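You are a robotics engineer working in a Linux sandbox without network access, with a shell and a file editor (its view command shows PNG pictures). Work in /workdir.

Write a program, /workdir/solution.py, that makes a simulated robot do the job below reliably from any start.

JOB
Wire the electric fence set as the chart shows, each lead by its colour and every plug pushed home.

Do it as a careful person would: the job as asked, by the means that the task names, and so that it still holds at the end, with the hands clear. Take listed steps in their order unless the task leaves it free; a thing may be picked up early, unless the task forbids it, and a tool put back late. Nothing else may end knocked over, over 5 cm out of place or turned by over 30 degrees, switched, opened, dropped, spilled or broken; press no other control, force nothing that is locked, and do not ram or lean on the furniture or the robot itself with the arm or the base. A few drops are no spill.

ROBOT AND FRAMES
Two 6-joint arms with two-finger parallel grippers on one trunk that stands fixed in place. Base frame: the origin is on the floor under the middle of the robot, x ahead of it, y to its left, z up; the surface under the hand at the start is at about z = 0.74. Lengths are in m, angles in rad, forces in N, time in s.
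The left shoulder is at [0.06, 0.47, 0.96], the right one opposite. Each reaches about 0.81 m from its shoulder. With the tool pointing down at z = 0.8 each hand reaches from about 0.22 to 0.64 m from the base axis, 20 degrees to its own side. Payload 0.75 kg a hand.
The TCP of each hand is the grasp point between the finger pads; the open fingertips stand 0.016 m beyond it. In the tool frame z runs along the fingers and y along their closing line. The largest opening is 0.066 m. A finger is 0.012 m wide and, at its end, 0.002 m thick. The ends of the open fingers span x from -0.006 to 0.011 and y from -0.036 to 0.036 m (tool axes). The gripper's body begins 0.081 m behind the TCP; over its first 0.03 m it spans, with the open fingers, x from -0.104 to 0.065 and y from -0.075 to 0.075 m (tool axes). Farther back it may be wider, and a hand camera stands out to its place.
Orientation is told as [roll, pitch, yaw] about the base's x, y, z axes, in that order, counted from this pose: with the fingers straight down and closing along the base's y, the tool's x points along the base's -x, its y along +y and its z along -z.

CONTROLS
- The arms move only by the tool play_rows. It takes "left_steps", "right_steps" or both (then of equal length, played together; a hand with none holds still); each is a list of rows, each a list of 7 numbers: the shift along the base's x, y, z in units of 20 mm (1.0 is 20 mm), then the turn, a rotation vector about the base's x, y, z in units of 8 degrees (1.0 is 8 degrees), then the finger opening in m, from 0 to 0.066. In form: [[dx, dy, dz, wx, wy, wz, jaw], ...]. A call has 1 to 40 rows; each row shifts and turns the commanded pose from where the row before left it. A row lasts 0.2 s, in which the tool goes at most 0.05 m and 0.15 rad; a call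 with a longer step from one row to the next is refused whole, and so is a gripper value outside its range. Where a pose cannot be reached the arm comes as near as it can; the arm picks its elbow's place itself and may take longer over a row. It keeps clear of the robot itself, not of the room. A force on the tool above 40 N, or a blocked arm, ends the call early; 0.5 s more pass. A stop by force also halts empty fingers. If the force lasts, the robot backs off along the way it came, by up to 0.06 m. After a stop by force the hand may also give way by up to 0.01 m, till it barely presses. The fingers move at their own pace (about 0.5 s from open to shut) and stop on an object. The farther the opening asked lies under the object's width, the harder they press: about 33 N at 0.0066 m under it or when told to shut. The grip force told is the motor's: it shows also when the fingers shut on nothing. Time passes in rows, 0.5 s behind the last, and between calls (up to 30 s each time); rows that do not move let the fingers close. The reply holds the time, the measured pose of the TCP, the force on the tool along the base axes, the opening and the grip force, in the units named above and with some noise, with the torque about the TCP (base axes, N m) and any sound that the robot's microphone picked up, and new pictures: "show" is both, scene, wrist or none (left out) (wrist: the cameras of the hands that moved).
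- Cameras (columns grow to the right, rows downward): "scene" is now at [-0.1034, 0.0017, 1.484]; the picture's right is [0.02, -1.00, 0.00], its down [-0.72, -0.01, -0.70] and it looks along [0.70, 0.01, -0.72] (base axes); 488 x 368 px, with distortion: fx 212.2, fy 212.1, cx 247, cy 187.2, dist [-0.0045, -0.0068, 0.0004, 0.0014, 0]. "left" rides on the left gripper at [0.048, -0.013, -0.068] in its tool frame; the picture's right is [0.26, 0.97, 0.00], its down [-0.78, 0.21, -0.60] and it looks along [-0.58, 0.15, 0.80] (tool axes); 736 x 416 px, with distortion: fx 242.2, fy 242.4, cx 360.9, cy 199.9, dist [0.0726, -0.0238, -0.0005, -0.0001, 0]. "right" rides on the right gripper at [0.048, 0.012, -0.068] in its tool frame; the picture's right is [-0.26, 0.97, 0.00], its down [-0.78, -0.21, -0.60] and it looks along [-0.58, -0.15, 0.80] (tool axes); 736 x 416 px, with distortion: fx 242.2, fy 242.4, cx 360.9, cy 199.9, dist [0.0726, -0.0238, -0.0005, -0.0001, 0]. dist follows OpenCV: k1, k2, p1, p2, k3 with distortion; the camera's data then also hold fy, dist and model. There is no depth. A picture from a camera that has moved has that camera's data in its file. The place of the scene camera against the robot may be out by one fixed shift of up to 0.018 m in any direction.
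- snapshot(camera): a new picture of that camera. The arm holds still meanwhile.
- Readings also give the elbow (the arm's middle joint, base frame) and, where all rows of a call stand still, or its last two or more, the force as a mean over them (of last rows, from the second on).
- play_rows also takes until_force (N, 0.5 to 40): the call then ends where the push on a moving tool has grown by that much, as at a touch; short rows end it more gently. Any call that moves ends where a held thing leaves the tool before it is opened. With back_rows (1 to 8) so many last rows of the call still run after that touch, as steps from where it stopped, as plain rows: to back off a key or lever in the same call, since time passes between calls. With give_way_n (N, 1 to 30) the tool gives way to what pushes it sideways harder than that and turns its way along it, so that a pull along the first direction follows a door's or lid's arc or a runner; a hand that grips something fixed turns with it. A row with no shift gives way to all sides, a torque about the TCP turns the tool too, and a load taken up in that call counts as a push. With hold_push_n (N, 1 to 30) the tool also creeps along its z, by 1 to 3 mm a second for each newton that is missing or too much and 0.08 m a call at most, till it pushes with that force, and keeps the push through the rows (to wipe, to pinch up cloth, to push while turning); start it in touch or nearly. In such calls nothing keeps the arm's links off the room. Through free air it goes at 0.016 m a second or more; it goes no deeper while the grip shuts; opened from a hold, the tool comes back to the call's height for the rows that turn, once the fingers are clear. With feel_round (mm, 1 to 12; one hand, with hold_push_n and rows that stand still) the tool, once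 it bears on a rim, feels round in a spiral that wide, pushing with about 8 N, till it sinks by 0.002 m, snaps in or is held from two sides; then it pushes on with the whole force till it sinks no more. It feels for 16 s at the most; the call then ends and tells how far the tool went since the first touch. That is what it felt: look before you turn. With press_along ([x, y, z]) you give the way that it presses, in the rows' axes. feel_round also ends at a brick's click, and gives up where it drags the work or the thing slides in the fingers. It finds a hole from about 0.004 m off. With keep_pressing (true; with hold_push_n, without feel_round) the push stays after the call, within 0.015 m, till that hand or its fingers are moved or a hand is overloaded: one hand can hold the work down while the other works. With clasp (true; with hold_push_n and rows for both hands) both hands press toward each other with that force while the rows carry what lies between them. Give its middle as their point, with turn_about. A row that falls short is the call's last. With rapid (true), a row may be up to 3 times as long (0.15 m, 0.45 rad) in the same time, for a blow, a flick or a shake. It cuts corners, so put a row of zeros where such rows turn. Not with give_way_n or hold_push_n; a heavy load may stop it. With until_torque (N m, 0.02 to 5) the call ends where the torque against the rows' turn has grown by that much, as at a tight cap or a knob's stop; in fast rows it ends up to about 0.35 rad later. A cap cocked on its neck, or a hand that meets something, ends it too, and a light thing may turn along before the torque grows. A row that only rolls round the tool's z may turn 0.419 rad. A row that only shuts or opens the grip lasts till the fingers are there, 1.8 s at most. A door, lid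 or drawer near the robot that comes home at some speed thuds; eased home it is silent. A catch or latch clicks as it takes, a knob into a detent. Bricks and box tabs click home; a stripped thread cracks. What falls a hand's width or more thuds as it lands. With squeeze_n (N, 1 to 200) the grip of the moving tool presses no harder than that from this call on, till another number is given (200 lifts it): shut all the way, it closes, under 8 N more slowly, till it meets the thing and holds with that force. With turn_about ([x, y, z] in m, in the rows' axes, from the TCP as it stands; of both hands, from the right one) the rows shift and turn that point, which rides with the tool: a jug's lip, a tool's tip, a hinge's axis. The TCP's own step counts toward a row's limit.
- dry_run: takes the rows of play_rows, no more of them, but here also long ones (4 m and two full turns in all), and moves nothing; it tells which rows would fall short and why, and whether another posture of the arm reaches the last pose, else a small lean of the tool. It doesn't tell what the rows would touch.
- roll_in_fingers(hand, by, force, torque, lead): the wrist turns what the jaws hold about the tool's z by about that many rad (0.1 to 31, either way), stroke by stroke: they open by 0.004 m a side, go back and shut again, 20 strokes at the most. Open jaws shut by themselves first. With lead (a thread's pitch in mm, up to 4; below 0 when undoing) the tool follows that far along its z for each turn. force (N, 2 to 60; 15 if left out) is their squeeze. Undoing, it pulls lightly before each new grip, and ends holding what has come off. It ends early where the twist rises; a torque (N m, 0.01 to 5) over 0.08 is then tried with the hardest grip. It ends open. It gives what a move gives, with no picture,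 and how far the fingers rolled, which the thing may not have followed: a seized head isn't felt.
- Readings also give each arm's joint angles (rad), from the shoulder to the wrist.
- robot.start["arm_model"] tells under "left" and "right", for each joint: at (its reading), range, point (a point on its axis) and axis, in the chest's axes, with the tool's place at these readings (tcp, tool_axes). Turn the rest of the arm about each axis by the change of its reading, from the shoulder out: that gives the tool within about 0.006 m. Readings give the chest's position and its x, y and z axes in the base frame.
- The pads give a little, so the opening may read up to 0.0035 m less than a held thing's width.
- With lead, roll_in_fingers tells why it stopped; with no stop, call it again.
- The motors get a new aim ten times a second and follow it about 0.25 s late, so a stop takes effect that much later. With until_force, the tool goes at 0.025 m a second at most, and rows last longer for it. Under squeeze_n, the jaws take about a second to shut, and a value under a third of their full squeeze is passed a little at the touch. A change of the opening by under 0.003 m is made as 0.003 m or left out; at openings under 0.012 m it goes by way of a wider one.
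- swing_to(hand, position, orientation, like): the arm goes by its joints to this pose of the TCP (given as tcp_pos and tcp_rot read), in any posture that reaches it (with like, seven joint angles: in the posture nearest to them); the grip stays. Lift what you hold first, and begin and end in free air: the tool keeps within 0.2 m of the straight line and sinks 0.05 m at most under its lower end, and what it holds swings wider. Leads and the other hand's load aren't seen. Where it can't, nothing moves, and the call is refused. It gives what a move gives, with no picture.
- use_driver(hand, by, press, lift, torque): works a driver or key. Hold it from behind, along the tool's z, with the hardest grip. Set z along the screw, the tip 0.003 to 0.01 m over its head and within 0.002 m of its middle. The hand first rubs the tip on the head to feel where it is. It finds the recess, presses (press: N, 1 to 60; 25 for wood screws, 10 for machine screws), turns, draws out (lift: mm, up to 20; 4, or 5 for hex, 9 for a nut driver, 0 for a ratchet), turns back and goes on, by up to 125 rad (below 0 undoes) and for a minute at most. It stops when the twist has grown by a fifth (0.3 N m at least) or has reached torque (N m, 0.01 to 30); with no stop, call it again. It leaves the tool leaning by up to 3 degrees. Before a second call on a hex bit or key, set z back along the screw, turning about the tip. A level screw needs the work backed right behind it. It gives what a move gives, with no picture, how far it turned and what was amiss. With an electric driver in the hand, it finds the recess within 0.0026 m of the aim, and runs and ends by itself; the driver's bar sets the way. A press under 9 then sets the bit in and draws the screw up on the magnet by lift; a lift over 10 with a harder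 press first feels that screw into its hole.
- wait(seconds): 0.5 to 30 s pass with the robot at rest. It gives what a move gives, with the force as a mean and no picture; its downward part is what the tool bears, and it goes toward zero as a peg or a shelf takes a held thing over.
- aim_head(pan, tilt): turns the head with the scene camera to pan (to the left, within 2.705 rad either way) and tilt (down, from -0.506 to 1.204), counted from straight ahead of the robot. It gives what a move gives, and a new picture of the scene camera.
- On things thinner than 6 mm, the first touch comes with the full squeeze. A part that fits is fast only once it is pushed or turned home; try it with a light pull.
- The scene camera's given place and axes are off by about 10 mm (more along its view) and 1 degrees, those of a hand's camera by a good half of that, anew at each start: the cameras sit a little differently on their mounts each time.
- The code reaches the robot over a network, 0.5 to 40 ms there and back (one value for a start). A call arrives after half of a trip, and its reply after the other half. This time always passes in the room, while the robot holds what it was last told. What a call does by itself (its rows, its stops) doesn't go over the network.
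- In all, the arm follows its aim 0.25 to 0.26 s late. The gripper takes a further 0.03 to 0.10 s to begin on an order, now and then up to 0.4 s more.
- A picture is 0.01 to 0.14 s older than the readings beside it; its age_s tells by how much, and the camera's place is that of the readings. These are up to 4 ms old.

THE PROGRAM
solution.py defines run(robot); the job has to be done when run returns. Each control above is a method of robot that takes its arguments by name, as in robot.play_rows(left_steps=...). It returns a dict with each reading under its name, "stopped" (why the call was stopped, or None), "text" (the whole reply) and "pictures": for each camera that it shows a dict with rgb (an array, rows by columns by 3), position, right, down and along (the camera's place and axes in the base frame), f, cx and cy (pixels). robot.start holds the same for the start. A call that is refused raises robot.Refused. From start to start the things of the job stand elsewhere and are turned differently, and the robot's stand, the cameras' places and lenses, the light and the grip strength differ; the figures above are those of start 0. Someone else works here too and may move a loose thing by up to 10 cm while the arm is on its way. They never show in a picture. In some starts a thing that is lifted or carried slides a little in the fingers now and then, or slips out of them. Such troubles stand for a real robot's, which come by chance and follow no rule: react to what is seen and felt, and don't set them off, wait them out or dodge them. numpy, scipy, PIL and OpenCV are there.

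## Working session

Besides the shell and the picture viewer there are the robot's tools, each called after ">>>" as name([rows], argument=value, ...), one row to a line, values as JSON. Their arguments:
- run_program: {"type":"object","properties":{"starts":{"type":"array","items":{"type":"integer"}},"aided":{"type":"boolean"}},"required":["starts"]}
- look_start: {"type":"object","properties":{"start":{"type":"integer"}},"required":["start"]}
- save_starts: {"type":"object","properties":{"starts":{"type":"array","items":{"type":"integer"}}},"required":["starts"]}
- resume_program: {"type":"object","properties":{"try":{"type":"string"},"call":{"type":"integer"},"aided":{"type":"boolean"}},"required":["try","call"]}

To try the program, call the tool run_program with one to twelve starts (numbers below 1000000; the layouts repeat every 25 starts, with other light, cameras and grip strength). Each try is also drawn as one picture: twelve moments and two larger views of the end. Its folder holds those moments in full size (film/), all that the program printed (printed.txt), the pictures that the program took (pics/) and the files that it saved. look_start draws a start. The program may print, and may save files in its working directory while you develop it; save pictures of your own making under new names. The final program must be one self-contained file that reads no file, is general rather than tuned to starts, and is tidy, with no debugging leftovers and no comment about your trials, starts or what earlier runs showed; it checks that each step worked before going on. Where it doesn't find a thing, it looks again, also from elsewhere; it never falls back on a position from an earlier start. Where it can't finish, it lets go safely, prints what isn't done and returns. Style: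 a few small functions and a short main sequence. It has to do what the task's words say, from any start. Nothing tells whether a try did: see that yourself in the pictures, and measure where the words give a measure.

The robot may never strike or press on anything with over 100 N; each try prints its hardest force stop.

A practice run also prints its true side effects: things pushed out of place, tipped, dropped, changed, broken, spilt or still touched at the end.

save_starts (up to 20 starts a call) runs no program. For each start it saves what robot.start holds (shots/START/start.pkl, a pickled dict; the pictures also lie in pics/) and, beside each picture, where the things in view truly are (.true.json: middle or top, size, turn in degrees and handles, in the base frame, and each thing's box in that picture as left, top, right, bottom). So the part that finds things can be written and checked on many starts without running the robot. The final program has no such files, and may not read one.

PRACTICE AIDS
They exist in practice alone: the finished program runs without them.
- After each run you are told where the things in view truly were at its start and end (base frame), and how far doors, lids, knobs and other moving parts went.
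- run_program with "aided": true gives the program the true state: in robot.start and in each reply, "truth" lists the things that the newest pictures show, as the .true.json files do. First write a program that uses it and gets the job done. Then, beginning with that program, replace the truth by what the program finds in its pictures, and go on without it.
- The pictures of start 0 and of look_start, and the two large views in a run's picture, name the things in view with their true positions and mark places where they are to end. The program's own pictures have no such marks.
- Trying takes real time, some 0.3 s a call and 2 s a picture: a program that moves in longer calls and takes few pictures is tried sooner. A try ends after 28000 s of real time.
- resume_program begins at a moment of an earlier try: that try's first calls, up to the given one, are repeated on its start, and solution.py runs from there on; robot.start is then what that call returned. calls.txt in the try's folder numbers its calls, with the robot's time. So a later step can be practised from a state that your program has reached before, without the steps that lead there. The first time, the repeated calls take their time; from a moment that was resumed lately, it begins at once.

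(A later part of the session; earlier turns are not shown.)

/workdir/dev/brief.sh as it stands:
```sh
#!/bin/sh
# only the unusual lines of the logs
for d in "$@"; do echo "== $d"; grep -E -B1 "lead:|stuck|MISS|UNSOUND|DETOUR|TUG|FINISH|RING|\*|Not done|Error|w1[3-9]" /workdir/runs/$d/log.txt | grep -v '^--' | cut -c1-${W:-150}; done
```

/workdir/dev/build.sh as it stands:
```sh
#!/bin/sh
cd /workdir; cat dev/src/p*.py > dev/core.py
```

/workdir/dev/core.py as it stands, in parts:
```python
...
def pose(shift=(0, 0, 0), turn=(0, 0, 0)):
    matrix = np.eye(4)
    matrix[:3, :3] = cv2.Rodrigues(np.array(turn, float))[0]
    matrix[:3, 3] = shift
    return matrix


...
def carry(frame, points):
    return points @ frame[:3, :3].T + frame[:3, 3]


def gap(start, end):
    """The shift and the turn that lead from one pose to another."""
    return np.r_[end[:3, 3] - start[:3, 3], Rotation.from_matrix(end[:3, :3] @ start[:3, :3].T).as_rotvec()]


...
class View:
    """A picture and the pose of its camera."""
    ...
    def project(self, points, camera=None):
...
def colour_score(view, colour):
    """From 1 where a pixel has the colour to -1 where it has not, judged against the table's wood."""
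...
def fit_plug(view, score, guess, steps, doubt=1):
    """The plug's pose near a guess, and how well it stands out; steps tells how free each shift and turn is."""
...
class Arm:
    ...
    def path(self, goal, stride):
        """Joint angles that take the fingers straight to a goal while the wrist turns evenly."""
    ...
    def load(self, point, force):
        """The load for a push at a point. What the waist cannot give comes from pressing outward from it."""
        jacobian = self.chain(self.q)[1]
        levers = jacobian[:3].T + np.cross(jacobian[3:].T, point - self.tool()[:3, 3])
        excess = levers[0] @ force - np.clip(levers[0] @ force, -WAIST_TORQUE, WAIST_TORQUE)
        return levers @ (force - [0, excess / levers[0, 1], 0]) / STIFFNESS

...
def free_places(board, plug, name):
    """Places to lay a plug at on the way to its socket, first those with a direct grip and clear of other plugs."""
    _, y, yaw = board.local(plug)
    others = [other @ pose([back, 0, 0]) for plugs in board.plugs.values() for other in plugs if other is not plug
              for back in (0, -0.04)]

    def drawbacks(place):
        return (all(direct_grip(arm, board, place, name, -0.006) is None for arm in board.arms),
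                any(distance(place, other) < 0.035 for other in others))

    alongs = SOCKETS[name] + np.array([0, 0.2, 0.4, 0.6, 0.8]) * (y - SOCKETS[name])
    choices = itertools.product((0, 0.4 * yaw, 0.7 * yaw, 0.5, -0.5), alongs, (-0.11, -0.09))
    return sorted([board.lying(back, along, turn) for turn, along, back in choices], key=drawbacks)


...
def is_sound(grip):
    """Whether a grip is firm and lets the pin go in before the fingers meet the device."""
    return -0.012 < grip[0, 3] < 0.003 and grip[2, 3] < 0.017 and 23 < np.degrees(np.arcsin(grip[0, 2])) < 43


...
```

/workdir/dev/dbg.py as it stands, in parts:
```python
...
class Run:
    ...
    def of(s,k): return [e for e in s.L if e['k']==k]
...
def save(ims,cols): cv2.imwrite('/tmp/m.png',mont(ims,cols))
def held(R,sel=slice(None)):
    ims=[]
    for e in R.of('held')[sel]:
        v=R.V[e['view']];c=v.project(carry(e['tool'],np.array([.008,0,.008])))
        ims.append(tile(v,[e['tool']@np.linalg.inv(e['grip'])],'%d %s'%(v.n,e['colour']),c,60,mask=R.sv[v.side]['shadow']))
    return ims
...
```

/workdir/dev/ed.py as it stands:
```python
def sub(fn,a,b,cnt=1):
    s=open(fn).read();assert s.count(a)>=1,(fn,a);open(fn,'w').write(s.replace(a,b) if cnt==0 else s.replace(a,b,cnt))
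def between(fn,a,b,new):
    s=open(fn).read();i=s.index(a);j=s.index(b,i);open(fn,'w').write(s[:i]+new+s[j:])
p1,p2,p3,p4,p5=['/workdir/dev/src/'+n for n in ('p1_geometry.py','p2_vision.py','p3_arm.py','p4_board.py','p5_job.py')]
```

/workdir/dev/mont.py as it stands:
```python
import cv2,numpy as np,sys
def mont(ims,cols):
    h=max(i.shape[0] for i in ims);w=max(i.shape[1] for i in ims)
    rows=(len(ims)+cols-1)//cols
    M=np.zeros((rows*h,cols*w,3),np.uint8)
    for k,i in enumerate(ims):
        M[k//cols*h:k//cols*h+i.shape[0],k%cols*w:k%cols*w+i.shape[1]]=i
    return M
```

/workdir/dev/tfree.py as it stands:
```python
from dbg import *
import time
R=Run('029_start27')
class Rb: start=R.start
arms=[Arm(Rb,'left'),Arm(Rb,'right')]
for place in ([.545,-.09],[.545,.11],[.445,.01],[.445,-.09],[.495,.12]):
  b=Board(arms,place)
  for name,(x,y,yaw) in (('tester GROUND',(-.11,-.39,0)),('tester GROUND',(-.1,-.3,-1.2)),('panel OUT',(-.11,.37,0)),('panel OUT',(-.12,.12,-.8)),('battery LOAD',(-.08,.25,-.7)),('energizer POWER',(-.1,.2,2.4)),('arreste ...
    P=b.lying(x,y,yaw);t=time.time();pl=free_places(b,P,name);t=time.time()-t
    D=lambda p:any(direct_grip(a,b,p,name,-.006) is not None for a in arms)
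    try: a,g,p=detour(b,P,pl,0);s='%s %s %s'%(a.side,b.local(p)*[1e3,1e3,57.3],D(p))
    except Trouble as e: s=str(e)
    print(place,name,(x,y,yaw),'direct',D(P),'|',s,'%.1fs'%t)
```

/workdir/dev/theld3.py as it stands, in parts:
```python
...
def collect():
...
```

```bash
cd /workdir/dev; python3 - <<'E'
from ed import *
sub(p5,'0.7 * yaw, 0.5, -0.5)','0.7 * yaw, 0.6, -0.6)')
E
sh build.sh; python3 tfree.py | grep -E "False \|"| grep -v "True [0-9]"; rm -rf src_030; cp -r src src_030; cat ../solution.py
```

```text
[0.445, -0.09] tester GROUND (-0.11, -0.39, 0) direct False | right [-110. -390.    0.] False 4.4s
import sys;sys.path.insert(0,'/workdir/dev')
from wrap import run
```

>>> run_program(starts=[202,206,207,208,209,211,212,213,216,218,219,220])

```text
start 202: the program ran to its end; ended at 1124 s after 728 calls; force stops 0; side effects: none; picture: runs/030_start202/film.png
truly, at the start (base frame, m): yellow lead middle [0.357, 0.067, 0.743]; yellow plug middle [0.433, 0.134, 0.746], turned -76.0 degrees; yellow plug middle [0.456, 0.042, 0.746], turned -76.0 degrees; black lead middle [0.372, 0.242, 0.743]; black plug middle [0.451, 0.307, 0.746], turned -78.0 degrees; black plug middle [0.47, 0.215, 0.746], turned -78.0 degrees; red lead middle [0.329, -0.211, 0.743]; red plug middle [0.425, -0.172, 0.746], turned -95.0 degrees; red plug middle [0.416, -0.266, 0.746], turned -95.0 degrees; blue lead middle [0.391, -0.15, 0.744]; blue plug middle [0.471, -0.084, 0.746], turned -77.0 degrees; blue plug middle [0.492, -0.176, 0.746], turned -77.0 degrees; green lead middle [0.311, -0.188, 0.742]; green plug middle [0.457, -0.001, 0.746], turned -89.0 degrees; green plug middle [0.461, -0.371, 0.746], turned -89.0 degrees
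truly, at the end (base frame, m): yellow lead middle [0.477, 0.239, 0.771]; yellow plug middle [0.535, 0.15, 0.792], turned -91.0 degrees; yellow plug middle [0.535, 0.28, 0.793], turned -90.0 degrees; black lead middle [0.496, -0.007, 0.771]; black plug middle [0.535, -0.03, 0.792], turned -89.0 degrees; black plug middle [0.536, 0.08, 0.792], turned -89.0 degrees; red lead middle [0.451, -0.205, 0.767]; red plug middle [0.538, -0.15, 0.792], turned -90.0 degrees; red plug middle [0.537, -0.255, 0.792], turned -90.0 degrees; blue lead middle [0.48, -0.395, 0.769]; blue plug middle [0.537, -0.42, 0.792], turned -90.0 degrees; blue plug middle [0.538, -0.315, 0.792], turned -89.0 degrees; green lead middle [0.396, -0.288, 0.757]; green plug middle [0.537, -0.09, 0.792], turned -90.0 degrees; green plug middle [0.538, -0.48, 0.792], turned -90.0 degrees
wired 10

start 206: the program ran to its end; ended at 1213 s after 788 calls; force stops 0; side effects: none; picture: runs/030_start206/film.png
truly, at the start (base frame, m): yellow lead middle [0.28, 0.122, 0.743]; yellow plug middle [0.355, 0.19, 0.746], turned -75.0 degrees; yellow plug middle [0.379, 0.099, 0.746], turned -75.0 degrees; black lead middle [0.335, 0.378, 0.743]; black plug middle [0.433, 0.405, 0.746], turned -103.0 degrees; black plug middle [0.413, 0.313, 0.746], turned -103.0 degrees; red lead middle [0.278, -0.063, 0.743]; red plug middle [0.377, -0.078, 0.747], turned -128.0 degrees; red plug middle [0.328, -0.159, 0.746], turned -128.0 degrees; blue lead middle [0.349, -0.098, 0.743]; blue plug middle [0.436, -0.042, 0.746], turned -84.0 degrees; blue plug middle [0.445, -0.136, 0.746], turned -84.0 degrees; green lead middle [0.275, -0.126, 0.742]; green plug middle [0.423, 0.059, 0.746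], turned -87.0 degrees; green plug middle [0.425, -0.311, 0.746], turned -90.0 degrees
truly, at the end (base frame, m): yellow lead middle [0.417, 0.343, 0.79]; yellow plug middle [0.485, 0.251, 0.792], turned -93.0 degrees; yellow plug middle [0.485, 0.38, 0.792], turned -90.0 degrees; black lead middle [0.422, 0.105, 0.769]; black plug middle [0.485, 0.07, 0.792], turned -91.0 degrees; black plug middle [0.485, 0.179, 0.792], turned -88.0 degrees; red lead middle [0.402, -0.108, 0.765]; red plug middle [0.487, -0.05, 0.792], turned -90.0 degrees; red plug middle [0.488, -0.155, 0.792], turned -90.0 degrees; blue lead middle [0.409, -0.276, 0.795]; blue plug middle [0.487, -0.32, 0.792], turned -90.0 degrees; blue plug middle [0.488, -0.215, 0.792], turned -89.0 degrees; green lead middle [0.347, -0.191, 0.756]; tall standard middle [0.475, -0.821, 0.826], turned -90.0 degrees
wired 10

start 207: the program ran to its end; ended at 1681 s after 1068 calls; force stops 1, the hardest at 40 N; side effects: none; picture: runs/030_start207/film.png
truly, at the start (base frame, m): yellow lead middle [0.349, 0.301, 0.743]; yellow plug middle [0.45, 0.295, 0.746], turned -121.0 degrees; yellow plug middle [0.402, 0.214, 0.746], turned -121.0 degrees; black lead middle [0.403, 0.399, 0.743]; black plug middle [0.485, 0.459, 0.746], turned -81.0 degrees; black plug middle [0.499, 0.366, 0.746], turned -81.0 degrees; red lead middle [0.341, 0.033, 0.744]; red plug middle [0.443, 0.057, 0.747], turned -103.0 degrees; red plug middle [0.419, -0.034, 0.746], turned -104.0 degrees; blue lead middle [0.387, 0.045, 0.743]; blue plug middle [0.472, 0.1, 0.746], turned -87.0 degrees; blue plug middle [0.485, 0.003, 0.746], turned -86.0 degrees; green lead middle [0.291, -0.07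, 0.742]; green plug middle [0.371, 0.153, 0.746], turned -71.0 degrees; green plug middle [0.491, -0.197, 0.746], turned -71.0 degrees
truly, at the end (base frame, m): yellow lead middle [0.515, 0.439, 0.773]; yellow plug middle [0.535, 0.35, 0.793], turned -89.0 degrees; yellow plug middle [0.535, 0.48, 0.792], turned -90.0 degrees; black lead middle [0.488, 0.195, 0.768]; black plug middle [0.536, 0.17, 0.792], turned -90.0 degrees; black plug middle [0.535, 0.28, 0.792], turned -88.0 degrees; red lead middle [0.45, -0.019, 0.794]; red plug middle [0.538, -0.055, 0.792], turned -90.0 degrees; blue lead middle [0.456, -0.176, 0.77]; green lead middle [0.407, -0.04, 0.759]; green plug middle [0.538, -0.28, 0.792], turned -90.0 degrees; tall standard middle [0.525, -0.721, 0.826], turned -90.0 degrees; short standard middle [0.525, -0.777, 0.806], turned -90.0 degrees; red striped pole middle [0.394, -0.805, 0.758], turned -90.0 degrees; blue striped pole middle [0.444, -0.805, 0.758], turned -90.0 degrees; pole rest middle [0.42, -0.805, 0.748], turned -90.0 degrees
wired 10

start 208: the program ran to its end; ended at 1177 s after 733 calls; force stops 1, the hardest at 40 N; side effects: none; picture: runs/030_start208/film.png
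truly, at the start (base frame, m): yellow lead middle [0.305, 0.049, 0.743]; yellow plug middle [0.403, 0.079, 0.746], turned -100.0 degrees; yellow plug middle [0.386, -0.013, 0.746], turned -99.0 degrees; black lead middle [0.315, 0.206, 0.743]; black plug middle [0.41, 0.244, 0.746], turned -96.0 degrees; black plug middle [0.401, 0.15, 0.746], turned -96.0 degrees; red lead middle [0.368, -0.167, 0.744]; red plug middle [0.46, -0.118, 0.746], turned -89.0 degrees; red plug middle [0.462, -0.212, 0.746], turned -89.0 degrees; blue lead middle [0.389, -0.119, 0.743]; blue plug middle [0.476, -0.061, 0.746], turned -83.0 degrees; blue plug middle [0.487, -0.155, 0.746], turned -83.0 degrees; green lead middle [0.292, -0.142, 0.743]; green plug middle [0.439, 0.043, 0.746], turned -90.0 degrees; green plug middle [0.44, -0.327, 0.746], turned -89.0 degrees
truly, at the end (base frame, m): yellow lead middle [0.471, 0.277, 0.774]; yellow plug middle [0.536, 0.2, 0.792], turned -91.0 degrees; yellow plug middle [0.535, 0.33, 0.792], turned -89.0 degrees; black lead middle [0.511, 0.05, 0.8]; black plug middle [0.536, 0.02, 0.792], turned -89.0 degrees; black plug middle [0.536, 0.13, 0.792], turned -90.0 degrees; red lead middle [0.458, -0.176, 0.791]; red plug middle [0.537, -0.1, 0.792], turned -90.0 degrees; red plug middle [0.538, -0.205, 0.792], turned -89.0 degrees; blue lead middle [0.467, -0.286, 0.791]; blue plug middle [0.538, -0.37, 0.792], turned -90.0 degrees; blue plug middle [0.538, -0.265, 0.792], turned -90.0 degrees; green lead middle [0.39, -0.229, 0.757]; green plug middle [0.538, -0.04, 0.792], turned -89.0 degrees; green plug middle [0.537, -0.43, 0.792], turned -90.0 degrees
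wired 10

start 209: the program ran to its end; ended at 2181 s after 1396 calls; force stops 1, the hardest at 40 N; side effects: none; picture: runs/030_start209/film.png
truly, at the start (base frame, m): yellow lead middle [0.277, 0.134, 0.743]; yellow plug middle [0.351, 0.204, 0.746], turned -74.0 degrees; yellow plug middle [0.377, 0.113, 0.746], turned -74.0 degrees; black lead middle [0.249, 0.2, 0.744]; black plug middle [0.336, 0.252, 0.746], turned -87.0 degrees; black plug middle [0.342, 0.158, 0.746], turned -87.0 degrees; red lead middle [0.259, -0.179, 0.743]; red plug middle [0.348, -0.125, 0.746], turned -86.0 degrees; red plug middle [0.355, -0.219, 0.746], turned -86.0 degrees; blue lead middle [0.328, -0.016, 0.743]; blue plug middle [0.428, 0.015, 0.746], turned -100.0 degrees; blue plug middle [0.411, -0.078, 0.746], turned -100.0 degrees; green lead middle [0.264, -0.096, 0.742]; green plug middle [0.435, 0.068, 0.746], turned -98.0 degrees; green plug middle [0.386, -0.299, 0.746], turned -98.0 degrees
truly, at the end (base frame, m): yellow lead middle [0.422, 0.335, 0.773]; yellow plug middle [0.485, 0.25, 0.792], turned -91.0 degrees; yellow plug middle [0.485, 0.38, 0.792], turned -91.0 degrees; black lead middle [0.422, 0.11, 0.771]; black plug middle [0.485, 0.071, 0.792], turned -93.0 degrees; black plug middle [0.485, 0.179, 0.792], turned -88.0 degrees; red lead middle [0.395, -0.101, 0.79]; red plug middle [0.488, -0.05, 0.792], turned -89.0 degrees; red plug middle [0.488, -0.155, 0.792], turned -91.0 degrees; blue lead middle [0.434, -0.285, 0.767]; blue plug middle [0.488, -0.32, 0.792], turned -90.0 degrees; blue plug middle [0.488, -0.215, 0.792], turned -90.0 degrees; green lead middle [0.347, -0.193, 0.757]; green plug middle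 [0.487, 0.01, 0.792], turned -90.0 degrees; green plug middle [0.487, -0.38, 0.792], turned -89.0 degrees; tall standard middle [0.475, -0.821, 0.826], turned -90.0 degrees
wired 10

start 211: the program ran to its end; ended at 1179 s after 739 calls; force stops 0; side effects: none; picture: runs/030_start211/film.png
truly, at the start (base frame, m): yellow lead middle [0.33, 0.185, 0.743]; yellow plug middle [0.431, 0.199, 0.746], turned -109.0 degrees; yellow plug middle [0.4, 0.11, 0.746], turned -109.0 degrees; black lead middle [0.309, 0.284, 0.743]; black plug middle [0.359, 0.373, 0.746], turned -57.0 degrees; black plug middle [0.411, 0.295, 0.746], turned -57.0 degrees; red lead middle [0.326, -0.141, 0.744]; red plug middle [0.389, -0.06, 0.747], turned -64.0 degrees; red plug middle [0.432, -0.146, 0.746], turned -69.0 degrees; blue lead middle [0.341, -0.053, 0.743]; blue plug middle [0.437, -0.011, 0.746], turned -94.0 degrees; blue plug middle [0.43, -0.105, 0.746], turned -92.0 degrees; green lead middle [0.303, -0.143, 0.742]; green plug middle [0.453, 0.041, 0.746], turned -91.0 degrees; green plug middle [0.449, -0.329, 0.746], turned -91.0 degrees
truly, at the end (base frame, m): yellow lead middle [0.423, 0.337, 0.771]; yellow plug middle [0.485, 0.25, 0.792], turned -91.0 degrees; yellow plug middle [0.484, 0.38, 0.792], turned -91.0 degrees; black lead middle [0.419, 0.096, 0.789]; black plug middle [0.485, 0.07, 0.792], turned -91.0 degrees; black plug middle [0.485, 0.18, 0.792], turned -89.0 degrees; red lead middle [0.398, -0.099, 0.796]; red plug middle [0.487, -0.05, 0.792], turned -90.0 degrees; red plug middle [0.488, -0.155, 0.792], turned -90.0 degrees; blue lead middle [0.414, -0.269, 0.773]; blue plug middle [0.487, -0.32, 0.792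], turned -91.0 degrees; blue plug middle [0.487, -0.215, 0.792], turned -89.0 degrees; green lead middle [0.346, -0.189, 0.757]; green plug middle [0.488, 0.01, 0.792], turned -90.0 degrees; green plug middle [0.487, -0.38, 0.792], turned -89.0 degrees; tall standard middle [0.475, -0.821, 0.826], turned -90.0 degrees
wired 10

start 212: the program ran to its end; ended at 1529 s after 976 calls; force stops 0; side effects: none; picture: runs/030_start212/film.png
truly, at the start (base frame, m): yellow lead middle [0.333, 0.146, 0.743]; yellow plug middle [0.437, 0.137, 0.746], turned -126.0 degrees; yellow plug middle [0.382, 0.06, 0.746], turned -126.0 degrees; black lead middle [0.269, 0.279, 0.743]; black plug middle [0.371, 0.287, 0.746], turned -113.0 degrees; black plug middle [0.335, 0.2, 0.746], turned -113.0 degrees; red lead middle [0.307, -0.29, 0.743]; red plug middle [0.389, -0.227, 0.746], turned -79.0 degrees; red plug middle [0.407, -0.319, 0.746], turned -79.0 degrees; blue lead middle [0.29, -0.092, 0.743]; blue plug middle [0.363, -0.018, 0.746], turned -72.0 degrees; blue plug middle [0.392, -0.107, 0.746], turned -71.0 degrees; green lead middle [0.277, -0.162, 0.742]; green plug middle [0.448, 0.003, 0.746], turned -97.0 degrees; green plug middle [0.402, -0.364, 0.746], turned -97.0 degrees
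truly, at the end (base frame, m): yellow lead middle [0.416, 0.281, 0.773]; yellow plug middle [0.485, 0.2, 0.792], turned -91.0 degrees; yellow plug middle [0.485, 0.33, 0.793], turned -90.0 degrees; black lead middle [0.461, 0.048, 0.778]; black plug middle [0.485, 0.021, 0.791], turned -93.0 degrees; black plug middle [0.486, 0.13, 0.792], turned -89.0 degrees; red lead middle [0.409, -0.139, 0.775]; red plug middle [0.488, -0.205, 0.792], turned -91.0 degrees; red plug middle [0.488, -0.1, 0.792], turned -90.0 degrees; blue lead middle [0.445, -0.349, 0.769]; blue plug middle [0.488, -0.37, 0.792], turned -90.0 degrees; blue plug middle [0.487, -0.265, 0.792], turned -89.0 degrees; green lead middle [0.347, -0.237, 0.757]; green plug middle [0.487, -0.04, 0.792], turned -90.0 degrees; green plug middle [0.488, -0.43, 0.792], turned -90.0 degrees
wired 10

start 213: the program ran to its end; ended at 1276 s after 824 calls; force stops 1, the hardest at 40 N; side effects: none; picture: runs/030_start213/film.png
truly, at the start (base frame, m): yellow lead middle [0.314, 0.092, 0.742]; yellow plug middle [0.414, 0.108, 0.746], turned -109.0 degrees; yellow plug middle [0.384, 0.019, 0.746], turned -109.0 degrees; black lead middle [0.4, 0.289, 0.743]; black plug middle [0.487, 0.342, 0.746], turned -86.0 degrees; black plug middle [0.493, 0.248, 0.746], turned -86.0 degrees; red lead middle [0.355, -0.125, 0.744]; red plug middle [0.444, -0.071, 0.746], turned -86.0 degrees; red plug middle [0.451, -0.165, 0.746], turned -86.0 degrees; blue lead middle [0.381, -0.055, 0.743]; blue plug middle [0.477, -0.016, 0.746], turned -95.0 degrees; blue plug middle [0.47, -0.11, 0.746], turned -95.0 degrees; green lead middle [0.378, -0.143, 0.744]; green plug middle [0.464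, 0.031, 0.746], turned -84.0 degrees; green plug middle [0.5, -0.338, 0.746], turned -84.0 degrees
truly, at the end (base frame, m): yellow lead middle [0.51, 0.341, 0.768]; yellow plug middle [0.535, 0.251, 0.792], turned -92.0 degrees; yellow plug middle [0.535, 0.38, 0.792], turned -91.0 degrees; black lead middle [0.494, 0.094, 0.767]; black plug middle [0.536, 0.07, 0.792], turned -90.0 degrees; black plug middle [0.534, 0.179, 0.792], turned -88.0 degrees; red lead middle [0.451, -0.095, 0.784]; red plug middle [0.538, -0.05, 0.792], turned -90.0 degrees; red plug middle [0.538, -0.155, 0.792], turned -90.0 degrees; blue lead middle [0.464, -0.273, 0.772]; blue plug middle [0.538, -0.32, 0.792], turned -91.0 degrees; blue plug middle [0.537, -0.215, 0.792], turned -89.0 degrees; green lead middle [0.431, -0.161, 0.762]; green plug middle [0.537, -0.38, 0.792], turned -91.0 degrees; tall standard middle [0.525, -0.821, 0.826], turned -90.0 degrees
wired 10

start 216: the program ran to its end; ended at 1224 s after 779 calls; force stops 0; side effects: none; picture: runs/030_start216/film.png
truly, at the start (base frame, m): yellow lead middle [0.282, 0.122, 0.744]; yellow plug middle [0.375, 0.161, 0.746], turned -95.0 degrees; yellow plug middle [0.368, 0.067, 0.746], turned -95.0 degrees; black lead middle [0.275, 0.225, 0.743]; black plug middle [0.353, 0.291, 0.746], turned -78.0 degrees; black plug middle [0.374, 0.199, 0.746], turned -78.0 degrees; red lead middle [0.295, -0.147, 0.743]; red plug middle [0.398, -0.13, 0.746], turned -108.0 degrees; red plug middle [0.369, -0.22, 0.746], turned -108.0 degrees; blue lead middle [0.301, -0.008, 0.743]; blue plug middle [0.402, 0.018, 0.746], turned -102.0 degrees; blue plug middle [0.382, -0.074, 0.746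], turned -102.0 degrees; green lead middle [0.268, -0.073, 0.742]; green plug middle [0.416, 0.112, 0.746], turned -90.0 degrees; green plug middle [0.415, -0.258, 0.746], turned -90.0 degrees
truly, at the end (base frame, m): yellow lead middle [0.457, 0.391, 0.767]; yellow plug middle [0.485, 0.3, 0.792], turned -92.0 degrees; yellow plug middle [0.485, 0.43, 0.793], turned -90.0 degrees; black lead middle [0.398, 0.173, 0.773]; black plug middle [0.485, 0.23, 0.792], turned -91.0 degrees; black plug middle [0.485, 0.12, 0.793], turned -90.0 degrees; red lead middle [0.422, -0.025, 0.784]; red plug middle [0.488, -0.105, 0.792], turned -91.0 degrees; red plug middle [0.488, 0.0, 0.792], turned -90.0 degrees; blue lead middle [0.41, -0.24, 0.77]; blue plug middle [0.487, -0.27, 0.792], turned -90.0 degrees; blue plug middle [0.488, -0.165, 0.792], turned -89.0 degrees; green lead middle [0.373, -0.101, 0.756]; green plug middle [0.488, 0.06, 0.792], turned -90.0 degrees; green plug middle [0.488, -0.33, 0.792], turned -90.0 degrees; tall standard middle [0.475, -0.771, 0.826], turned -90.0 degrees
wired 10

start 218: the program ran to its end; ended at 2532 s after 1580 calls; force stops 0; side effects: none; picture: runs/030_start218/film.png
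truly, at the start (base frame, m): yellow lead middle [0.256, 0.183, 0.743]; yellow plug middle [0.35, 0.214, 0.747], turned -101.0 degrees; yellow plug middle [0.338, 0.114, 0.746], turned -106.0 degrees; black lead middle [0.27, 0.257, 0.744]; black plug middle [0.325, 0.339, 0.746], turned -63.0 degrees; black plug middle [0.375, 0.259, 0.746], turned -64.0 degrees; red lead middle [0.266, -0.21, 0.743]; red plug middle [0.364, -0.178, 0.746], turned -99.0 degrees; red plug middle [0.35, -0.271, 0.746], turned -99.0 degrees; blue lead middle [0.293, -0.091, 0.743]; blue plug middle [0.377, -0.03, 0.746], turned -81.0 degrees; blue plug middle [0.392, -0.123, 0.746], turned -81.0 degrees; green lead middle [0.24, -0.161, 0.742]; green plug middle [0.397, 0.016, 0.746], turned -93.0 degrees; green plug middle [0.377, -0.354, 0.746], turned -93.0 degrees
truly, at the end (base frame, m): yellow lead middle [0.366, 0.316, 0.775]; yellow plug middle [0.435, 0.25, 0.793], turned -90.0 degrees; yellow plug middle [0.435, 0.379, 0.792], turned -88.0 degrees; black lead middle [0.397, 0.096, 0.773]; black plug middle [0.435, 0.179, 0.792], turned 92.0 degrees; black plug middle [0.434, 0.07, 0.792], turned 89.0 degrees; red lead middle [0.404, -0.088, 0.784]; red plug middle [0.438, -0.155, 0.792], turned -90.0 degrees; red plug middle [0.438, -0.05, 0.792], turned -90.0 degrees; blue lead middle [0.391, -0.298, 0.772]; blue plug middle [0.438, -0.32, 0.792], turned -90.0 degrees; blue plug middle [0.438, -0.215, 0.792], turned -89.0 degrees; green lead middle [0.297, -0.189, 0.757]; green plug middle [0.438, -0.38, 0.792], turned -90.0 degrees; tall standard middle [0.425, -0.821, 0.826], turned -90.0 degrees
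wired 10

start 219: the program ran to its end; ended at 1366 s after 842 calls; force stops 0; side effects: none; picture: runs/030_start219/film.png
truly, at the start (base frame, m): yellow lead middle [0.244, 0.126, 0.743]; yellow plug middle [0.341, 0.17, 0.746], turned -92.0 degrees; yellow plug middle [0.326, 0.077, 0.746], turned -87.0 degrees; black lead middle [0.33, 0.419, 0.743]; black plug middle [0.432, 0.415, 0.746], turned -120.0 degrees; black plug middle [0.385, 0.333, 0.746], turned -120.0 degrees; red lead middle [0.299, -0.042, 0.743]; red plug middle [0.387, 0.006, 0.746], turned -90.0 degrees; red plug middle [0.397, -0.088, 0.746], turned -92.0 degrees; blue lead middle [0.292, -0.003, 0.745]; blue plug middle [0.382, 0.039, 0.746], turned -92.0 degrees; blue plug middle [0.388, -0.039, 0.746], turned -87.0 degrees; green lead middle [0.294, -0.029, 0.744]; green plug middle [0.439, 0.147, 0.746], turned -91.0 degrees; green plug middle [0.432, -0.223, 0.746], turned -91.0 degrees
truly, at the end (base frame, m): yellow lead middle [0.417, 0.39, 0.786]; yellow plug middle [0.485, 0.301, 0.792], turned -94.0 degrees; yellow plug middle [0.485, 0.43, 0.793], turned -77.0 degrees; black lead middle [0.412, 0.158, 0.773]; black plug middle [0.486, 0.12, 0.792], turned -90.0 degrees; black plug middle [0.485, 0.23, 0.792], turned -88.0 degrees; red lead middle [0.399, -0.051, 0.769]; red plug middle [0.488, 0.0, 0.792], turned -90.0 degrees; red plug middle [0.488, -0.105, 0.792], turned -90.0 degrees; blue lead middle [0.453, -0.249, 0.784]; blue plug middle [0.488, -0.27, 0.792], turned -90.0 degrees; blue plug middle [0.488, -0.165, 0.792], turned -89.0 degrees; green lead middle [0.417, -0.193, 0.774]; green plug middle [0.488, 0.06, 0.792],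 turned -90.0 degrees; green plug middle [0.487, -0.33, 0.792], turned 90.0 degrees; tall standard middle [0.475, -0.771, 0.826], turned -90.0 degrees
wired 10

start 220: the program ran to its end; ended at 1104 s after 694 calls; force stops 0; side effects: none; picture: runs/030_start220/film.png
truly, at the start (base frame, m): yellow lead middle [0.347, 0.084, 0.743]; yellow plug middle [0.448, 0.085, 0.746], turned -117.0 degrees; yellow plug middle [0.406, 0.001, 0.746], turned -117.0 degrees; black lead middle [0.313, 0.212, 0.743]; black plug middle [0.386, 0.284, 0.746], turned -73.0 degrees; black plug middle [0.413, 0.194, 0.746], turned -73.0 degrees; red lead middle [0.323, -0.28, 0.743]; red plug middle [0.425, -0.259, 0.746], turned -106.0 degrees; red plug middle [0.399, -0.35, 0.746], turned -106.0 degrees; blue lead middle [0.393, -0.166, 0.743]; blue plug middle [0.466, -0.092, 0.746], turned -72.0 degrees; blue plug middle [0.495, -0.181, 0.746], turned -72.0 degrees; green lead middle [0.296, -0.227, 0.742]; green plug middle [0.456, -0.052, 0.746], turned -94.0 degrees; green plug middle [0.43, -0.422, 0.746], turned -94.0 degrees
truly, at the end (base frame, m): yellow lead middle [0.476, 0.238, 0.77]; yellow plug middle [0.536, 0.15, 0.792], turned -91.0 degrees; yellow plug middle [0.535, 0.28, 0.792], turned -90.0 degrees; black lead middle [0.5, -0.009, 0.777]; black plug middle [0.536, -0.03, 0.792], turned -89.0 degrees; black plug middle [0.534, 0.079, 0.792], turned -88.0 degrees; red lead middle [0.495, -0.173, 0.767]; red plug middle [0.536, -0.255, 0.792], turned -91.0 degrees; red plug middle [0.537, -0.15, 0.792], turned -90.0 degrees; blue lead middle [0.465, -0.385, 0.772]; blue plug middle [0.538, -0.42, 0.792], turned -91.0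 degrees; blue plug middle [0.538, -0.315, 0.792], turned -90.0 degrees; green lead middle [0.397, -0.289, 0.757]; green plug middle [0.538, -0.09, 0.792], turned -90.0 degrees; green plug middle [0.538, -0.48, 0.792], turned -90.0 degrees
wired 10
```

```bash
cd /workdir; W=115 sh dev/brief.sh 030_start209 030_start207 | grep -v -E "stuck| touch |grasp AGAIN" | head -120
```

```text
== 030_start209
53|126   grasp l (-147 193 17) t30 w11.8 dz1.6
69|146    UNSOUND battery CHARGE [0.5 0.7 15.8] 11
105|197    UNSOUND battery CHARGE [-15.2 0.5 9.7] 31
343|528    * snap assed its limit at 40 N 
463|702    MISS [0 0] 4:0.3 6:-0.1 [-5.0 -1.6]
566|851   grasp r (-140 -83 64) t25 w11.8 dz1.8
blue lead: a cord holds the hand back
586|882 blue (-132 -88 61)
blue lead: something is in the way of the fingers
600|912 blue (-127 -82 59)
600|912   TUG (-127 -82 59) lap 0
621|944 blue (-156 -150 64)
621|944   DETOUR r grip [-6 0 13] [  0. -15.   0.] to (-90 -330 0)
662|1014   grasp r (-91 -332 -37) t30 w11.8 dz0.7
678|1034    UNSOUND tester FENCE [-8.8 0.4 10.8] 44
710|1082    UNSOUND tester FENCE [5.4 0.9 13.6] 31
734|1111    UNSOUND tester FENCE [10.6 0.9 16.6] 39
blue lead: the fingers did not close on the plug
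819|1233    MISS [0 0] 4:0.1 6:0.3 [-4.5 -1.9]
825|1243    MISS [0 -3] 4:-0.0 6:0.5 [-6.8 -1.8]
830|1252    MISS [0 3] 4:0.5 6:0.5 [-6.1 -2.0]
blue lead: the plug has turned in the fingers
847|1285 blue (-79 -342 -1)
847|1285   TUG (-79 -342 -1) lap 1
867|1311   tug done
867|1311   FINISH tester FENCE
872|1319 blue (-76 -295 20)
872|1319   DETOUR r grip [-6 0 13] [  7. -30.  24.] to (-90 -330 -34)
blue lead: a pose is out of reach
878|1343 blue (-75 -293 19)
878|1343   TUG (-75 -293 19) lap 2
blue lead: no free stretch of the cord is in reach
886|1353 blue (-75 -295 23)
886|1353   DETOUR r grip [-6 0 13] [  7. -30.  24.] to (-90 -330 -34)
blue lead: a pose is out of reach
892|1376 blue (-75 -294 22)
892|1376   DETOUR r grip [-6 0 13] [  7. -30.  24.] to (-90 -330 -34)
blue lead: a pose is out of reach
898|1400 blue (-75 -295 22)
898|1400   TUG (-75 -295 22) lap 3
blue lead: the fingers did not close on the plug
918|1424 blue (-72 -303 21)
918|1424   DETOUR r grip [-6 0 13] [ -7. -30. -24.] to (-90 -330 0)
blue lead: something is in the way of the fingers
942|1478   grasp r (-75 -305 7) t30 w11.8 dz-0.6
960|1502    UNSOUND tester FENCE [-4.5 0.9 10.9] 49
1018|1587    MISS [0 0] 4:0.8 6:0.1 [-6.5 -0.9]
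1024|1597    MISS [0 -3] 4:0.7 6:0.7 [-7.1 -0.3]
1029|1606    MISS [0 3] 4:0.4 6:0.7 [-6.7 -0.4]
1036|1618    MISS [3 0] 4:0.7 6:1.0 7:1.0 [-4.5 -1.4]
1041|1627    MISS [-3 0] 4:0.9 6:0.3 [-5.7 -0.3]
blue lead: the plug would not go in
1067|1666 blue (-96 -328 -11)
1067|1666   TUG (-96 -328 -11) lap 4
blue lead: no free stretch of the cord is in reach
1207|1886    MISS [0 0] 4:0.2 6:0.4 [-3.6 -1.7]
1251|1969   grasp r (-96 -329 -8) t30 w11.8 dz0.8
1270|1994    UNSOUND tester FENCE [-5.9 0.9 10.8] 52
1330|2084    MISS [0 0] 4:0.0 6:0.5 [-5.4 -1.7]
== 030_start207
43|105 yellow (-99 189 -29) (-147 108 -30)
43|105   DETOUR l grip [-6 0 13] [  0. -15.   0.] to (-110 220 0)
72|150 yellow (-110 220 -8) (-145 108 -24)
72|150   DETOUR l grip [-6 0 13] [  0. -15.   0.] to (-110 240 0)
105|205   grasp l (-108 236 -4) t30 w11.9 dz0.2
127|236    UNSOUND battery CHARGE [-1.3 -1.3 12.5] 12
170|299    UNSOUND battery CHARGE [-2.0 -1.3 11.7] 15
213|361    UNSOUND battery CHARGE [-2.2 -1.4 11.7] 18
yellow lead: the plug would not go in
245|413 yellow (-112 242 -5) (-153 124 -27)
245|413   DETOUR l grip [-6 0 13] [  0. -15.   0.] to (-110 240 0)
267|446 yellow (-109 234 -14) (-154 124 -27)
267|446   DETOUR l grip [-6 0 13] [  0. -15.   0.] to (-110 240 0)
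289|479 yellow (-111 237 -10) (-154 124 -27)
289|479   DETOUR l grip [-6 0 13] [  0. -15.   0.] to (-110 240 -0)
312|514 yellow (-111 236 -12) (-154 124 -26)
312|514   TUG (-111 236 -12) lap 0
714|1107    MISS [-0 0] 4:-0.5 6:0.6 [-1.0 -0.8]
818|1290   grasp r (-93 -61 46) t30 w11.9 dz-0.1
825|1300    *  assed its limit at 40 N 
blue lead: stopped in row 5 (right hand): the force on the tool passed its limit at 40 N (the readings are from aft
883|1384    MISS [0 0] 4:-0.2 6:0.5 [-0.4 0.6]
889|1394    MISS [0 -3] 4:-0.1 6:-0.3 [-1.7 -2.5]
894|1403    MISS [0 3] 4:-0.0 6:0.5 [-3.4 -1.6]
```

```bash
cd /workdir; sed -n '/^455|/,$p' runs/030_start209/log.txt | head -5; grep -n -E "touch|MISS|OK|stuck|survey" runs/030_start209/log.txt | cut -d: -f2- | cut -c1-135
```

```text
455|690    arrester IN [-8.9 0.3 13.3] 31 r0 touch 2:2.1 2:1.4 [-1.4 -1.3]
463|702    MISS [0 0] 4:0.3 6:-0.1 [-5.0 -1.6]
475|718    stuck bore [-0.2 -2.3] 4:0.6 6:4.0 | 6:7.8 8:9.0 10:10.1 12:9.9 14:9.9 0:9.7 [1.4 0.6] F36
480|723   grasp AGAIN w11.8 dz-1.3
484|727    OK  6:10.6 8:12.1 10:14.6 0:14.7 [0.5 -0.3] F24
21|44 survey right [488.0 11.7 1.9] mount [-3.7 -3.9 1.2]
41|95 survey left [490.3 7.1 -1.5] mount [5.5 -2.4 -5.1]
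157|267    battery CHARGE [-8.5 0.1 14.3] 31 r0 touch 2:-1.5 2:-1.6 [-1.5 -1.5]
168|283    OK bore [-0.8 1.1] 4:2.0 6:2.3 7:3.9 | 6:4.2 8:5.0 10:6.1 12:8.8 0:8.5 [-0.4 -0.4] F27
217|351    panel OUT [-6.5 -0.2 12.3] 25 r0 touch 2:1.1 2:1.1 [-0.3 -1.6]
225|364    OK bore [-0.7 0.6] 4:1.1 6:2.8 7:5.8 | 6:7.8 0:8.1 [0.1 0.4] F20
272|430    battery LOAD [-7.3 -0.2 12.6] 30 r0 touch 2:1.7 2:1.5 [-0.8 -1.6]
285|449    OK bore [-0.1 -1.4] 4:1.7 6:2.0 7:3.1 8:3.8 | 6:4.0 8:5.3 10:6.3 12:7.7 14:9.6 0:9.0 [-0.0 -0.7] F31
333|514    energizer POWER [-6.5 -0.4 13.1] 31 r0 touch 2:1.7 2:2.3 [-1.5 -2.0]
344|528    OK bore [-0.4 3.2] 4:2.0 6:3.7 | 6:4.9 8:6.2 10:6.0 12:6.8 14:8.0 0:8.4 [0.2 0.6] F33
397|608    energizer FENCE [-6.5 0.3 14.0] 31 r0 touch 2:1.1 2:0.4 [0.6 -2.0]
407|621    OK bore [-0.5 -1.1] 4:0.4 6:4.7 | 6:9.7 8:11.1 10:14.6 0:14.0 [2.1 0.2] F21
455|690    arrester IN [-8.9 0.3 13.3] 31 r0 touch 2:2.1 2:1.4 [-1.4 -1.3]
463|702    MISS [0 0] 4:0.3 6:-0.1 [-5.0 -1.6]
475|718    stuck bore [-0.2 -2.3] 4:0.6 6:4.0 | 6:7.8 8:9.0 10:10.1 12:9.9 14:9.9 0:9.7 [1.4 0.6] F36
484|727    OK  6:10.6 8:12.1 10:14.6 0:14.7 [0.5 -0.3] F24
533|794    arrester OUT [-6.3 0.2 12.4] 30 r0 touch 2:0.9 2:0.7 [0.2 -1.1]
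546|813    OK bore [-0.9 0.1] 4:1.0 6:3.3 7:5.0 | 6:7.2 8:9.0 10:10.3 12:12.4 14:14.0 0:13.4 [0.4 -1.1] F26
814|1224    tester FENCE [-0.1 0.9 13.7] 31 r0 touch 2:2.6 2:3.1 [-0.9 -0.4]
819|1233    MISS [0 0] 4:0.1 6:0.3 [-4.5 -1.9]
825|1243    MISS [0 -3] 4:-0.0 6:0.5 [-6.8 -1.8]
830|1252    MISS [0 3] 4:0.5 6:0.5 [-6.1 -2.0]
1013|1578    tester FENCE [-5.4 0.6 9.4] 39 r0 touch 2:1.8 2:1.7 [-1.0 -2.3]
1018|1587    MISS [0 0] 4:0.8 6:0.1 [-6.5 -0.9]
1024|1597    MISS [0 -3] 4:0.7 6:0.7 [-7.1 -0.3]
1029|1606    MISS [0 3] 4:0.4 6:0.7 [-6.7 -0.4]
1036|1618    MISS [3 0] 4:0.7 6:1.0 7:1.0 [-4.5 -1.4]
1041|1627    MISS [-3 0] 4:0.9 6:0.3 [-5.7 -0.3]
1137|1778    energizer GROUND [-4.4 -0.2 15.4] 31 r-15 touch 2:0.6 2:0.5 [-0.3 -1.7]
1146|1789    OK bore [0.1 0.7] 4:4.6 | 6:8.1 8:13.3 0:12.5 [-0.4 -1.1] F22
1202|1877    tester GROUND [-6.4 -0.0 13.4] 29 r-15 touch 2:-0.9 2:-0.9 [0.6 -2.0]
1207|1886    MISS [0 0] 4:0.2 6:0.4 [-3.6 -1.7]
1219|1905    OK bore [0.2 -0.8] 4:0.5 6:1.9 7:1.6 8:4.4 | 6:7.2 8:9.6 10:10.5 12:13.6 0:13.3 [0.1 -0.5] F25
1325|2075    tester FENCE [-1.7 1.3 9.6] 40 r0 touch 2:1.9 2:2.0 [-2.3 -1.0]
1330|2084    MISS [0 0] 4:0.0 6:0.5 [-5.4 -1.7]
1340|2100    stuck bore [-1.5 0.3] 4:0.2 6:1.0 7:2.2 8:5.4 | 6:5.5 8:5.5 0:5.5 [0.0 0.4] F20
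1353|2114    stuck  6:3.5 8:3.9 10:3.5 12:3.7 14:3.7 16:3.7 18:3.9 0:3.2 [0.3 -0.7] F28
1368|2130    stuck  6:3.4 8:4.0 10:3.9 12:4.3 14:4.7 16:5.4 18:5.4 20:6.1 22:6.8 0:6.7 [1.8 -0.0] F39
1378|2140    OK  6:7.3 8:8.4 10:11.4 12:13.1 0:12.9 [1.0 0.1] F19
```

```bash
cd /workdir; python3 -c "
import sys;sys.path.insert(0,'dev')
from dbg import *
a=held(Run('030_start207'))[:5]
R=Run('030_start209');H=R.of('held');b=held(R)
ims=a+b[:3]+[im for im,e in zip(b,H) if e['name']=='tester FENCE']
print([(e['n'],e['name']) for e in H])
save(ims,7)"
```

```text
[(69, 'battery CHARGE'), (105, 'battery CHARGE'), (140, 'battery CHARGE'), (201, 'panel OUT'), (256, 'battery LOAD'), (318, 'energizer POWER'), (382, 'energizer FENCE'), (440, 'arrester IN'), (515, 'arrester OUT'), (678, 'tester FENCE'), (710, 'tester FENCE'), (734, 'tester FENCE'), (792, 'tester FENCE'), (960, 'tester FENCE'), (991, 'tester FENCE'), (1118, 'energizer GROUND'), (1185, 'tester GROUND'), (1270, 'tester FENCE'), (1301, 'tester FENCE')]
```

View /tmp/m.png

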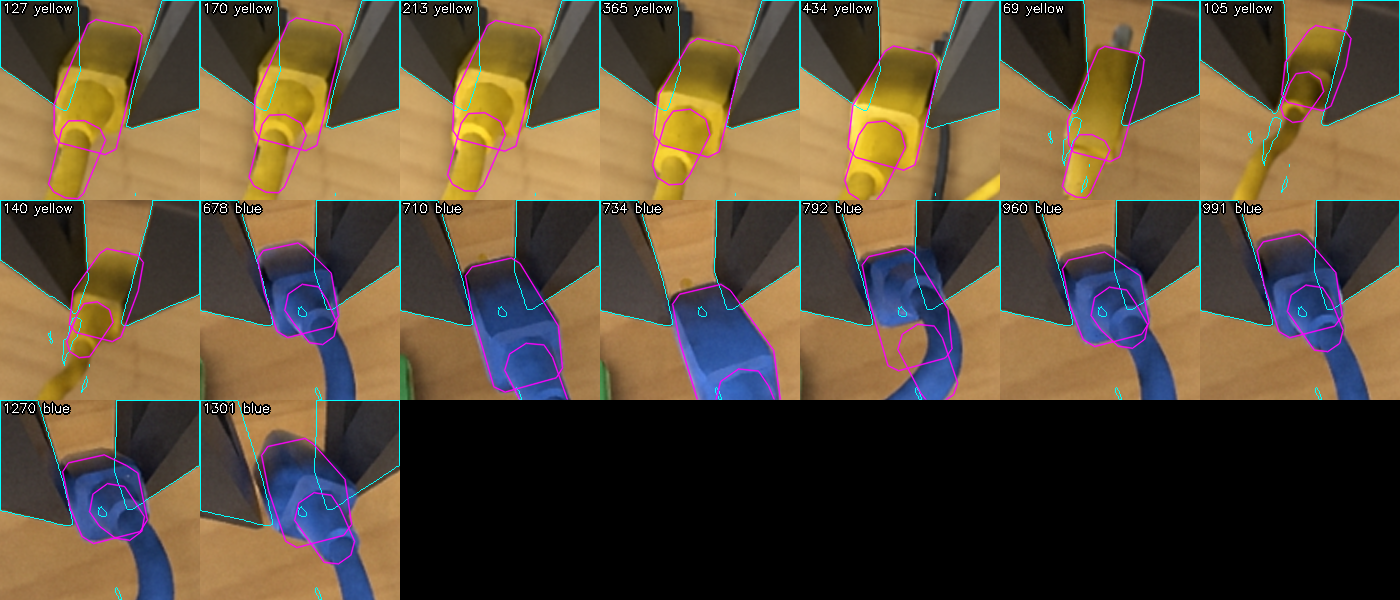

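```bash
cd /workdir/dev; cat theld6.py; nproc; free -g | head -2; du -sh ../runs
```

```text
from theld4 import *
from multiprocessing import Pool
def full(a):
    i,size=a;d=D[i];e,V=d['e'],d['V'];score=mk(d,size);tool=e['tool'];plug=expected=tool@np.linalg.inv(e['prior'])
    for _ in range(2): plug,c=fit_plug(V[1],score,plug,[0.003,0.0007,0.0015,0,0.12,0],15)
    free=tl(np.linalg.inv(plug)@tool)-tl(e['prior'])
    if np.linalg.norm(gap(plug,expected)[3:])<0.12: plug,c=fit_plug(V[1],score,expected,[0.003,0.0007,0.0015,0,0.03,0],15)
    g=np.linalg.inv(plug)@tool
    old=e['grip'];tip=(old@np.linalg.inv(g)@pose([.026,0,0]))[:3,3]-[.026,0,0]
    return [free,c,tl(g),*tip*1e3,d['touch'],is_sound(g),is_sound(old)]
if __name__=='__main__':
  for size in (0,15,19):
    with Pool(2) as p: A=np.array(p.map(full,[(i,size) for i in range(len(D))]),float)
    np.save('/tmp/h%d.npy'%size,A);np.set_printoptions(precision=2)
    k=A[:,6]<3.5;res=A[:,6]+A[:,3]
    print(size,'free pitch',np.percentile(A[k,0],[2,16,50,84,98]),'c',np.percentile(A[:,1],[0,5,50]),'tip shift',A[k,3:6].mean(0),A[k,3:6].std(0),'touch res',res[k].mean().round(2),res[k].std().round(2),'big',(np.abs(A[k,0])>6.9).sum(),'unsound',(A[k,7]==0).sum())
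2
               total        used        free      shared  buff/cache   available
Mem:               3           0           3           0           0           3
17G	../runs
```

```bash
cd /workdir/dev; df -h /workdir | tail -1; cat > hset.py <<'E'
"""extracts the in-hand pictures of the logged runs into a compact set"""
from dbg import *
import gc
D=[]
for d in sorted(glob.glob('/workdir/runs/02[5-9]_*')+glob.glob('/workdir/runs/03*_*')):
    try: R=Run(d.split('/')[-1])
    except Exception as ex: print(d,ex);continue
    L=R.L;last=None
    for i,e in enumerate(L):
        if e['k']=='pick': last='pick'
        if e['k']!='held': continue
        V=[R.V[n] for n in e['views']];sh=R.sv[V[0].side]['shadow']
        sc=[np.maximum(colour_score(v,e['colour']),cv2.erode(colour_score(v,'grey'),None)) for v in V]
        c=V[1].project(carry(e['tool'],np.array([.008,0,.008]))).astype(int);u0=np.clip(c-110,0,None);sl=np.s_[u0[1]:u0[1]+220,u0[0]:u0[0]+220]
        v=V[1];w=View.__new__(View);w.rgb=v.rgb[sl].copy();w.focal=v.focal;w.centre=v.centre-u0;w.dist=v.dist;w.camera=v.camera
        touch=[];bore=None;ok=None;miss=0
        for f in L[i+1:]:
            if f['k'] in('held','pick'): break
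            if f['k']=='press' and f['force']==2 : touch.append(f['tip'][0])
            if f['k']=='push': ok=f['ok'] or ok
        D.append(dict(run=d.split('/')[-1],n=e['n'],colour=e['colour'],name=e['name'],grip=e['grip'],prior=e['prior'],tool=e['tool'],first=last=='pick',view=w,rgb0=V[0].rgb[sl].copy(),
            s0=(sc[0][sl]*100).astype('i1'),s1=(sc[1][sl]*100).astype('i1'),sh=(sh[sl]*100).astype('i1'),touch=touch[-1] if touch else np.nan,ok=ok));last=None
    del R,L;gc.collect()
pickle.dump(D,open('hset.pkl','wb'));print(len(D))
E
time python3 hset.py; ls -la hset.pkl
```

```text
/dev/vda        252G   19G   63G  23% /
819
-rw-r--r-- 1 agent agent 357699901 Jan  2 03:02 hset.pkl
real	0m33.138s
user	0m26.784s
sys	0m4.618s
```

```bash
cd /workdir/dev; cat > htest.py <<'E'
from dbg import *
from multiprocessing import Pool
import core
cv2.setNumThreads(1)
D=pickle.load(open('hset.pkl','rb'))
tl=lambda g:np.degrees(np.arcsin(g[0,2]))
def opened(s,k): return cv2.morphologyEx(s,cv2.MORPH_OPEN,cv2.getStructuringElement(cv2.MORPH_ELLIPSE,(k,k))) if k else s
def raw(d):
    sh=d['sh'].astype('f4')/100;return np.maximum(np.minimum(d['s0'],d['s1']).astype('f4')/100,np.sign(sh)),sh<0
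def mk(d,k):
    s,m=raw(d);return opened(s,k)*m
def fit(d,score):
    tool=d['tool'];plug=expected=tool@np.linalg.inv(d['prior']);v=d['view']
    for _ in range(2): plug,c=fit_plug(v,score,plug,[0.003,0.0007,0.0015,0,0.12,0],15)
    free=tl(np.linalg.inv(plug)@tool)-tl(d['prior'])
    if np.linalg.norm(gap(plug,expected)[3:])<0.12: plug,c=fit_plug(v,score,expected,[0.003,0.0007,0.0015,0,0.03,0],15)
    return np.linalg.inv(plug)@tool,free,c
def one(a):
    i,f=a;return f(D[i])
def evaluate(name,f):
    with Pool(2) as p: r=p.map(one,[(i,f) for i in range(len(D))],20)
    pickle.dump(r,open('/tmp/h_%s.pkl'%name,'wb'));report(name);return r
def report(name):
    r=pickle.load(open('/tmp/h_%s.pkl'%name,'rb'))
    A=np.array([[free,c,tl(g),*((d['grip']@np.linalg.inv(g)@pose([.026,0,0]))[:3,3]-[.026,0,0])*1e3,d['touch']*1e3,is_sound(g),d['first'],d['ok'] is True] for d,(g,free,c) in zip(D,r)],float)
    k=(A[:,6]<6)&(A[:,8]==1);res=A[:,6]+A[:,3];F=A[:,8]==1;np.set_printoptions(precision=2)
    print(name,'free',np.percentile(A[F,0],[1,5,16,50,84,95,99]),'c',np.percentile(A[:,1],[0,5,50]),'tip',A[k,3:6].mean(0),A[k,3:6].std(0),'touch',res[k].mean().round(2),res[k].std().round(2),'big',(np.abs(A[F,0])>6.9).sum(),'unsound',(A[F,7]==0).sum(),'of which worked',((A[:,7]==0)&(A[:,9]==1)).sum())
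class K:
    def __init__(s,k): s.k=k
    def __call__(s,d): return fit(d,mk(d,s.k))
if __name__=='__main__':
    for k in (17,21,25): evaluate('k%d'%k,K(k))
E
time python3 htest.py
```

```text
k17 free [-7.05 -1.34  0.65  2.09  3.9   6.77 16.74] c [0.58 1.17 1.42] tip [ 0.11  0.   -0.08] [0.27 0.03 0.23] touch 1.56 0.98 big 45 unsound 36 of which worked 3
k21 free [-2.54  0.91  2.24  4.69  7.66 10.19 16.88] c [0.51 1.15 1.39] tip [ 0.43  0.02 -0.88] [0.73 0.14 0.91] touch 1.89 1.14 big 173 unsound 34 of which worked 12
k25 free [-0.28  2.86  5.63  7.98 10.53 12.57 18.07] c [0.31 1.12 1.37] tip [ 0.04  0.04 -2.34] [1.15 0.3  1.24] touch 1.5 1.37 big 521 unsound 55 of which worked 34
real	1m53.199s
user	3m38.293s
sys	0m1.288s
```

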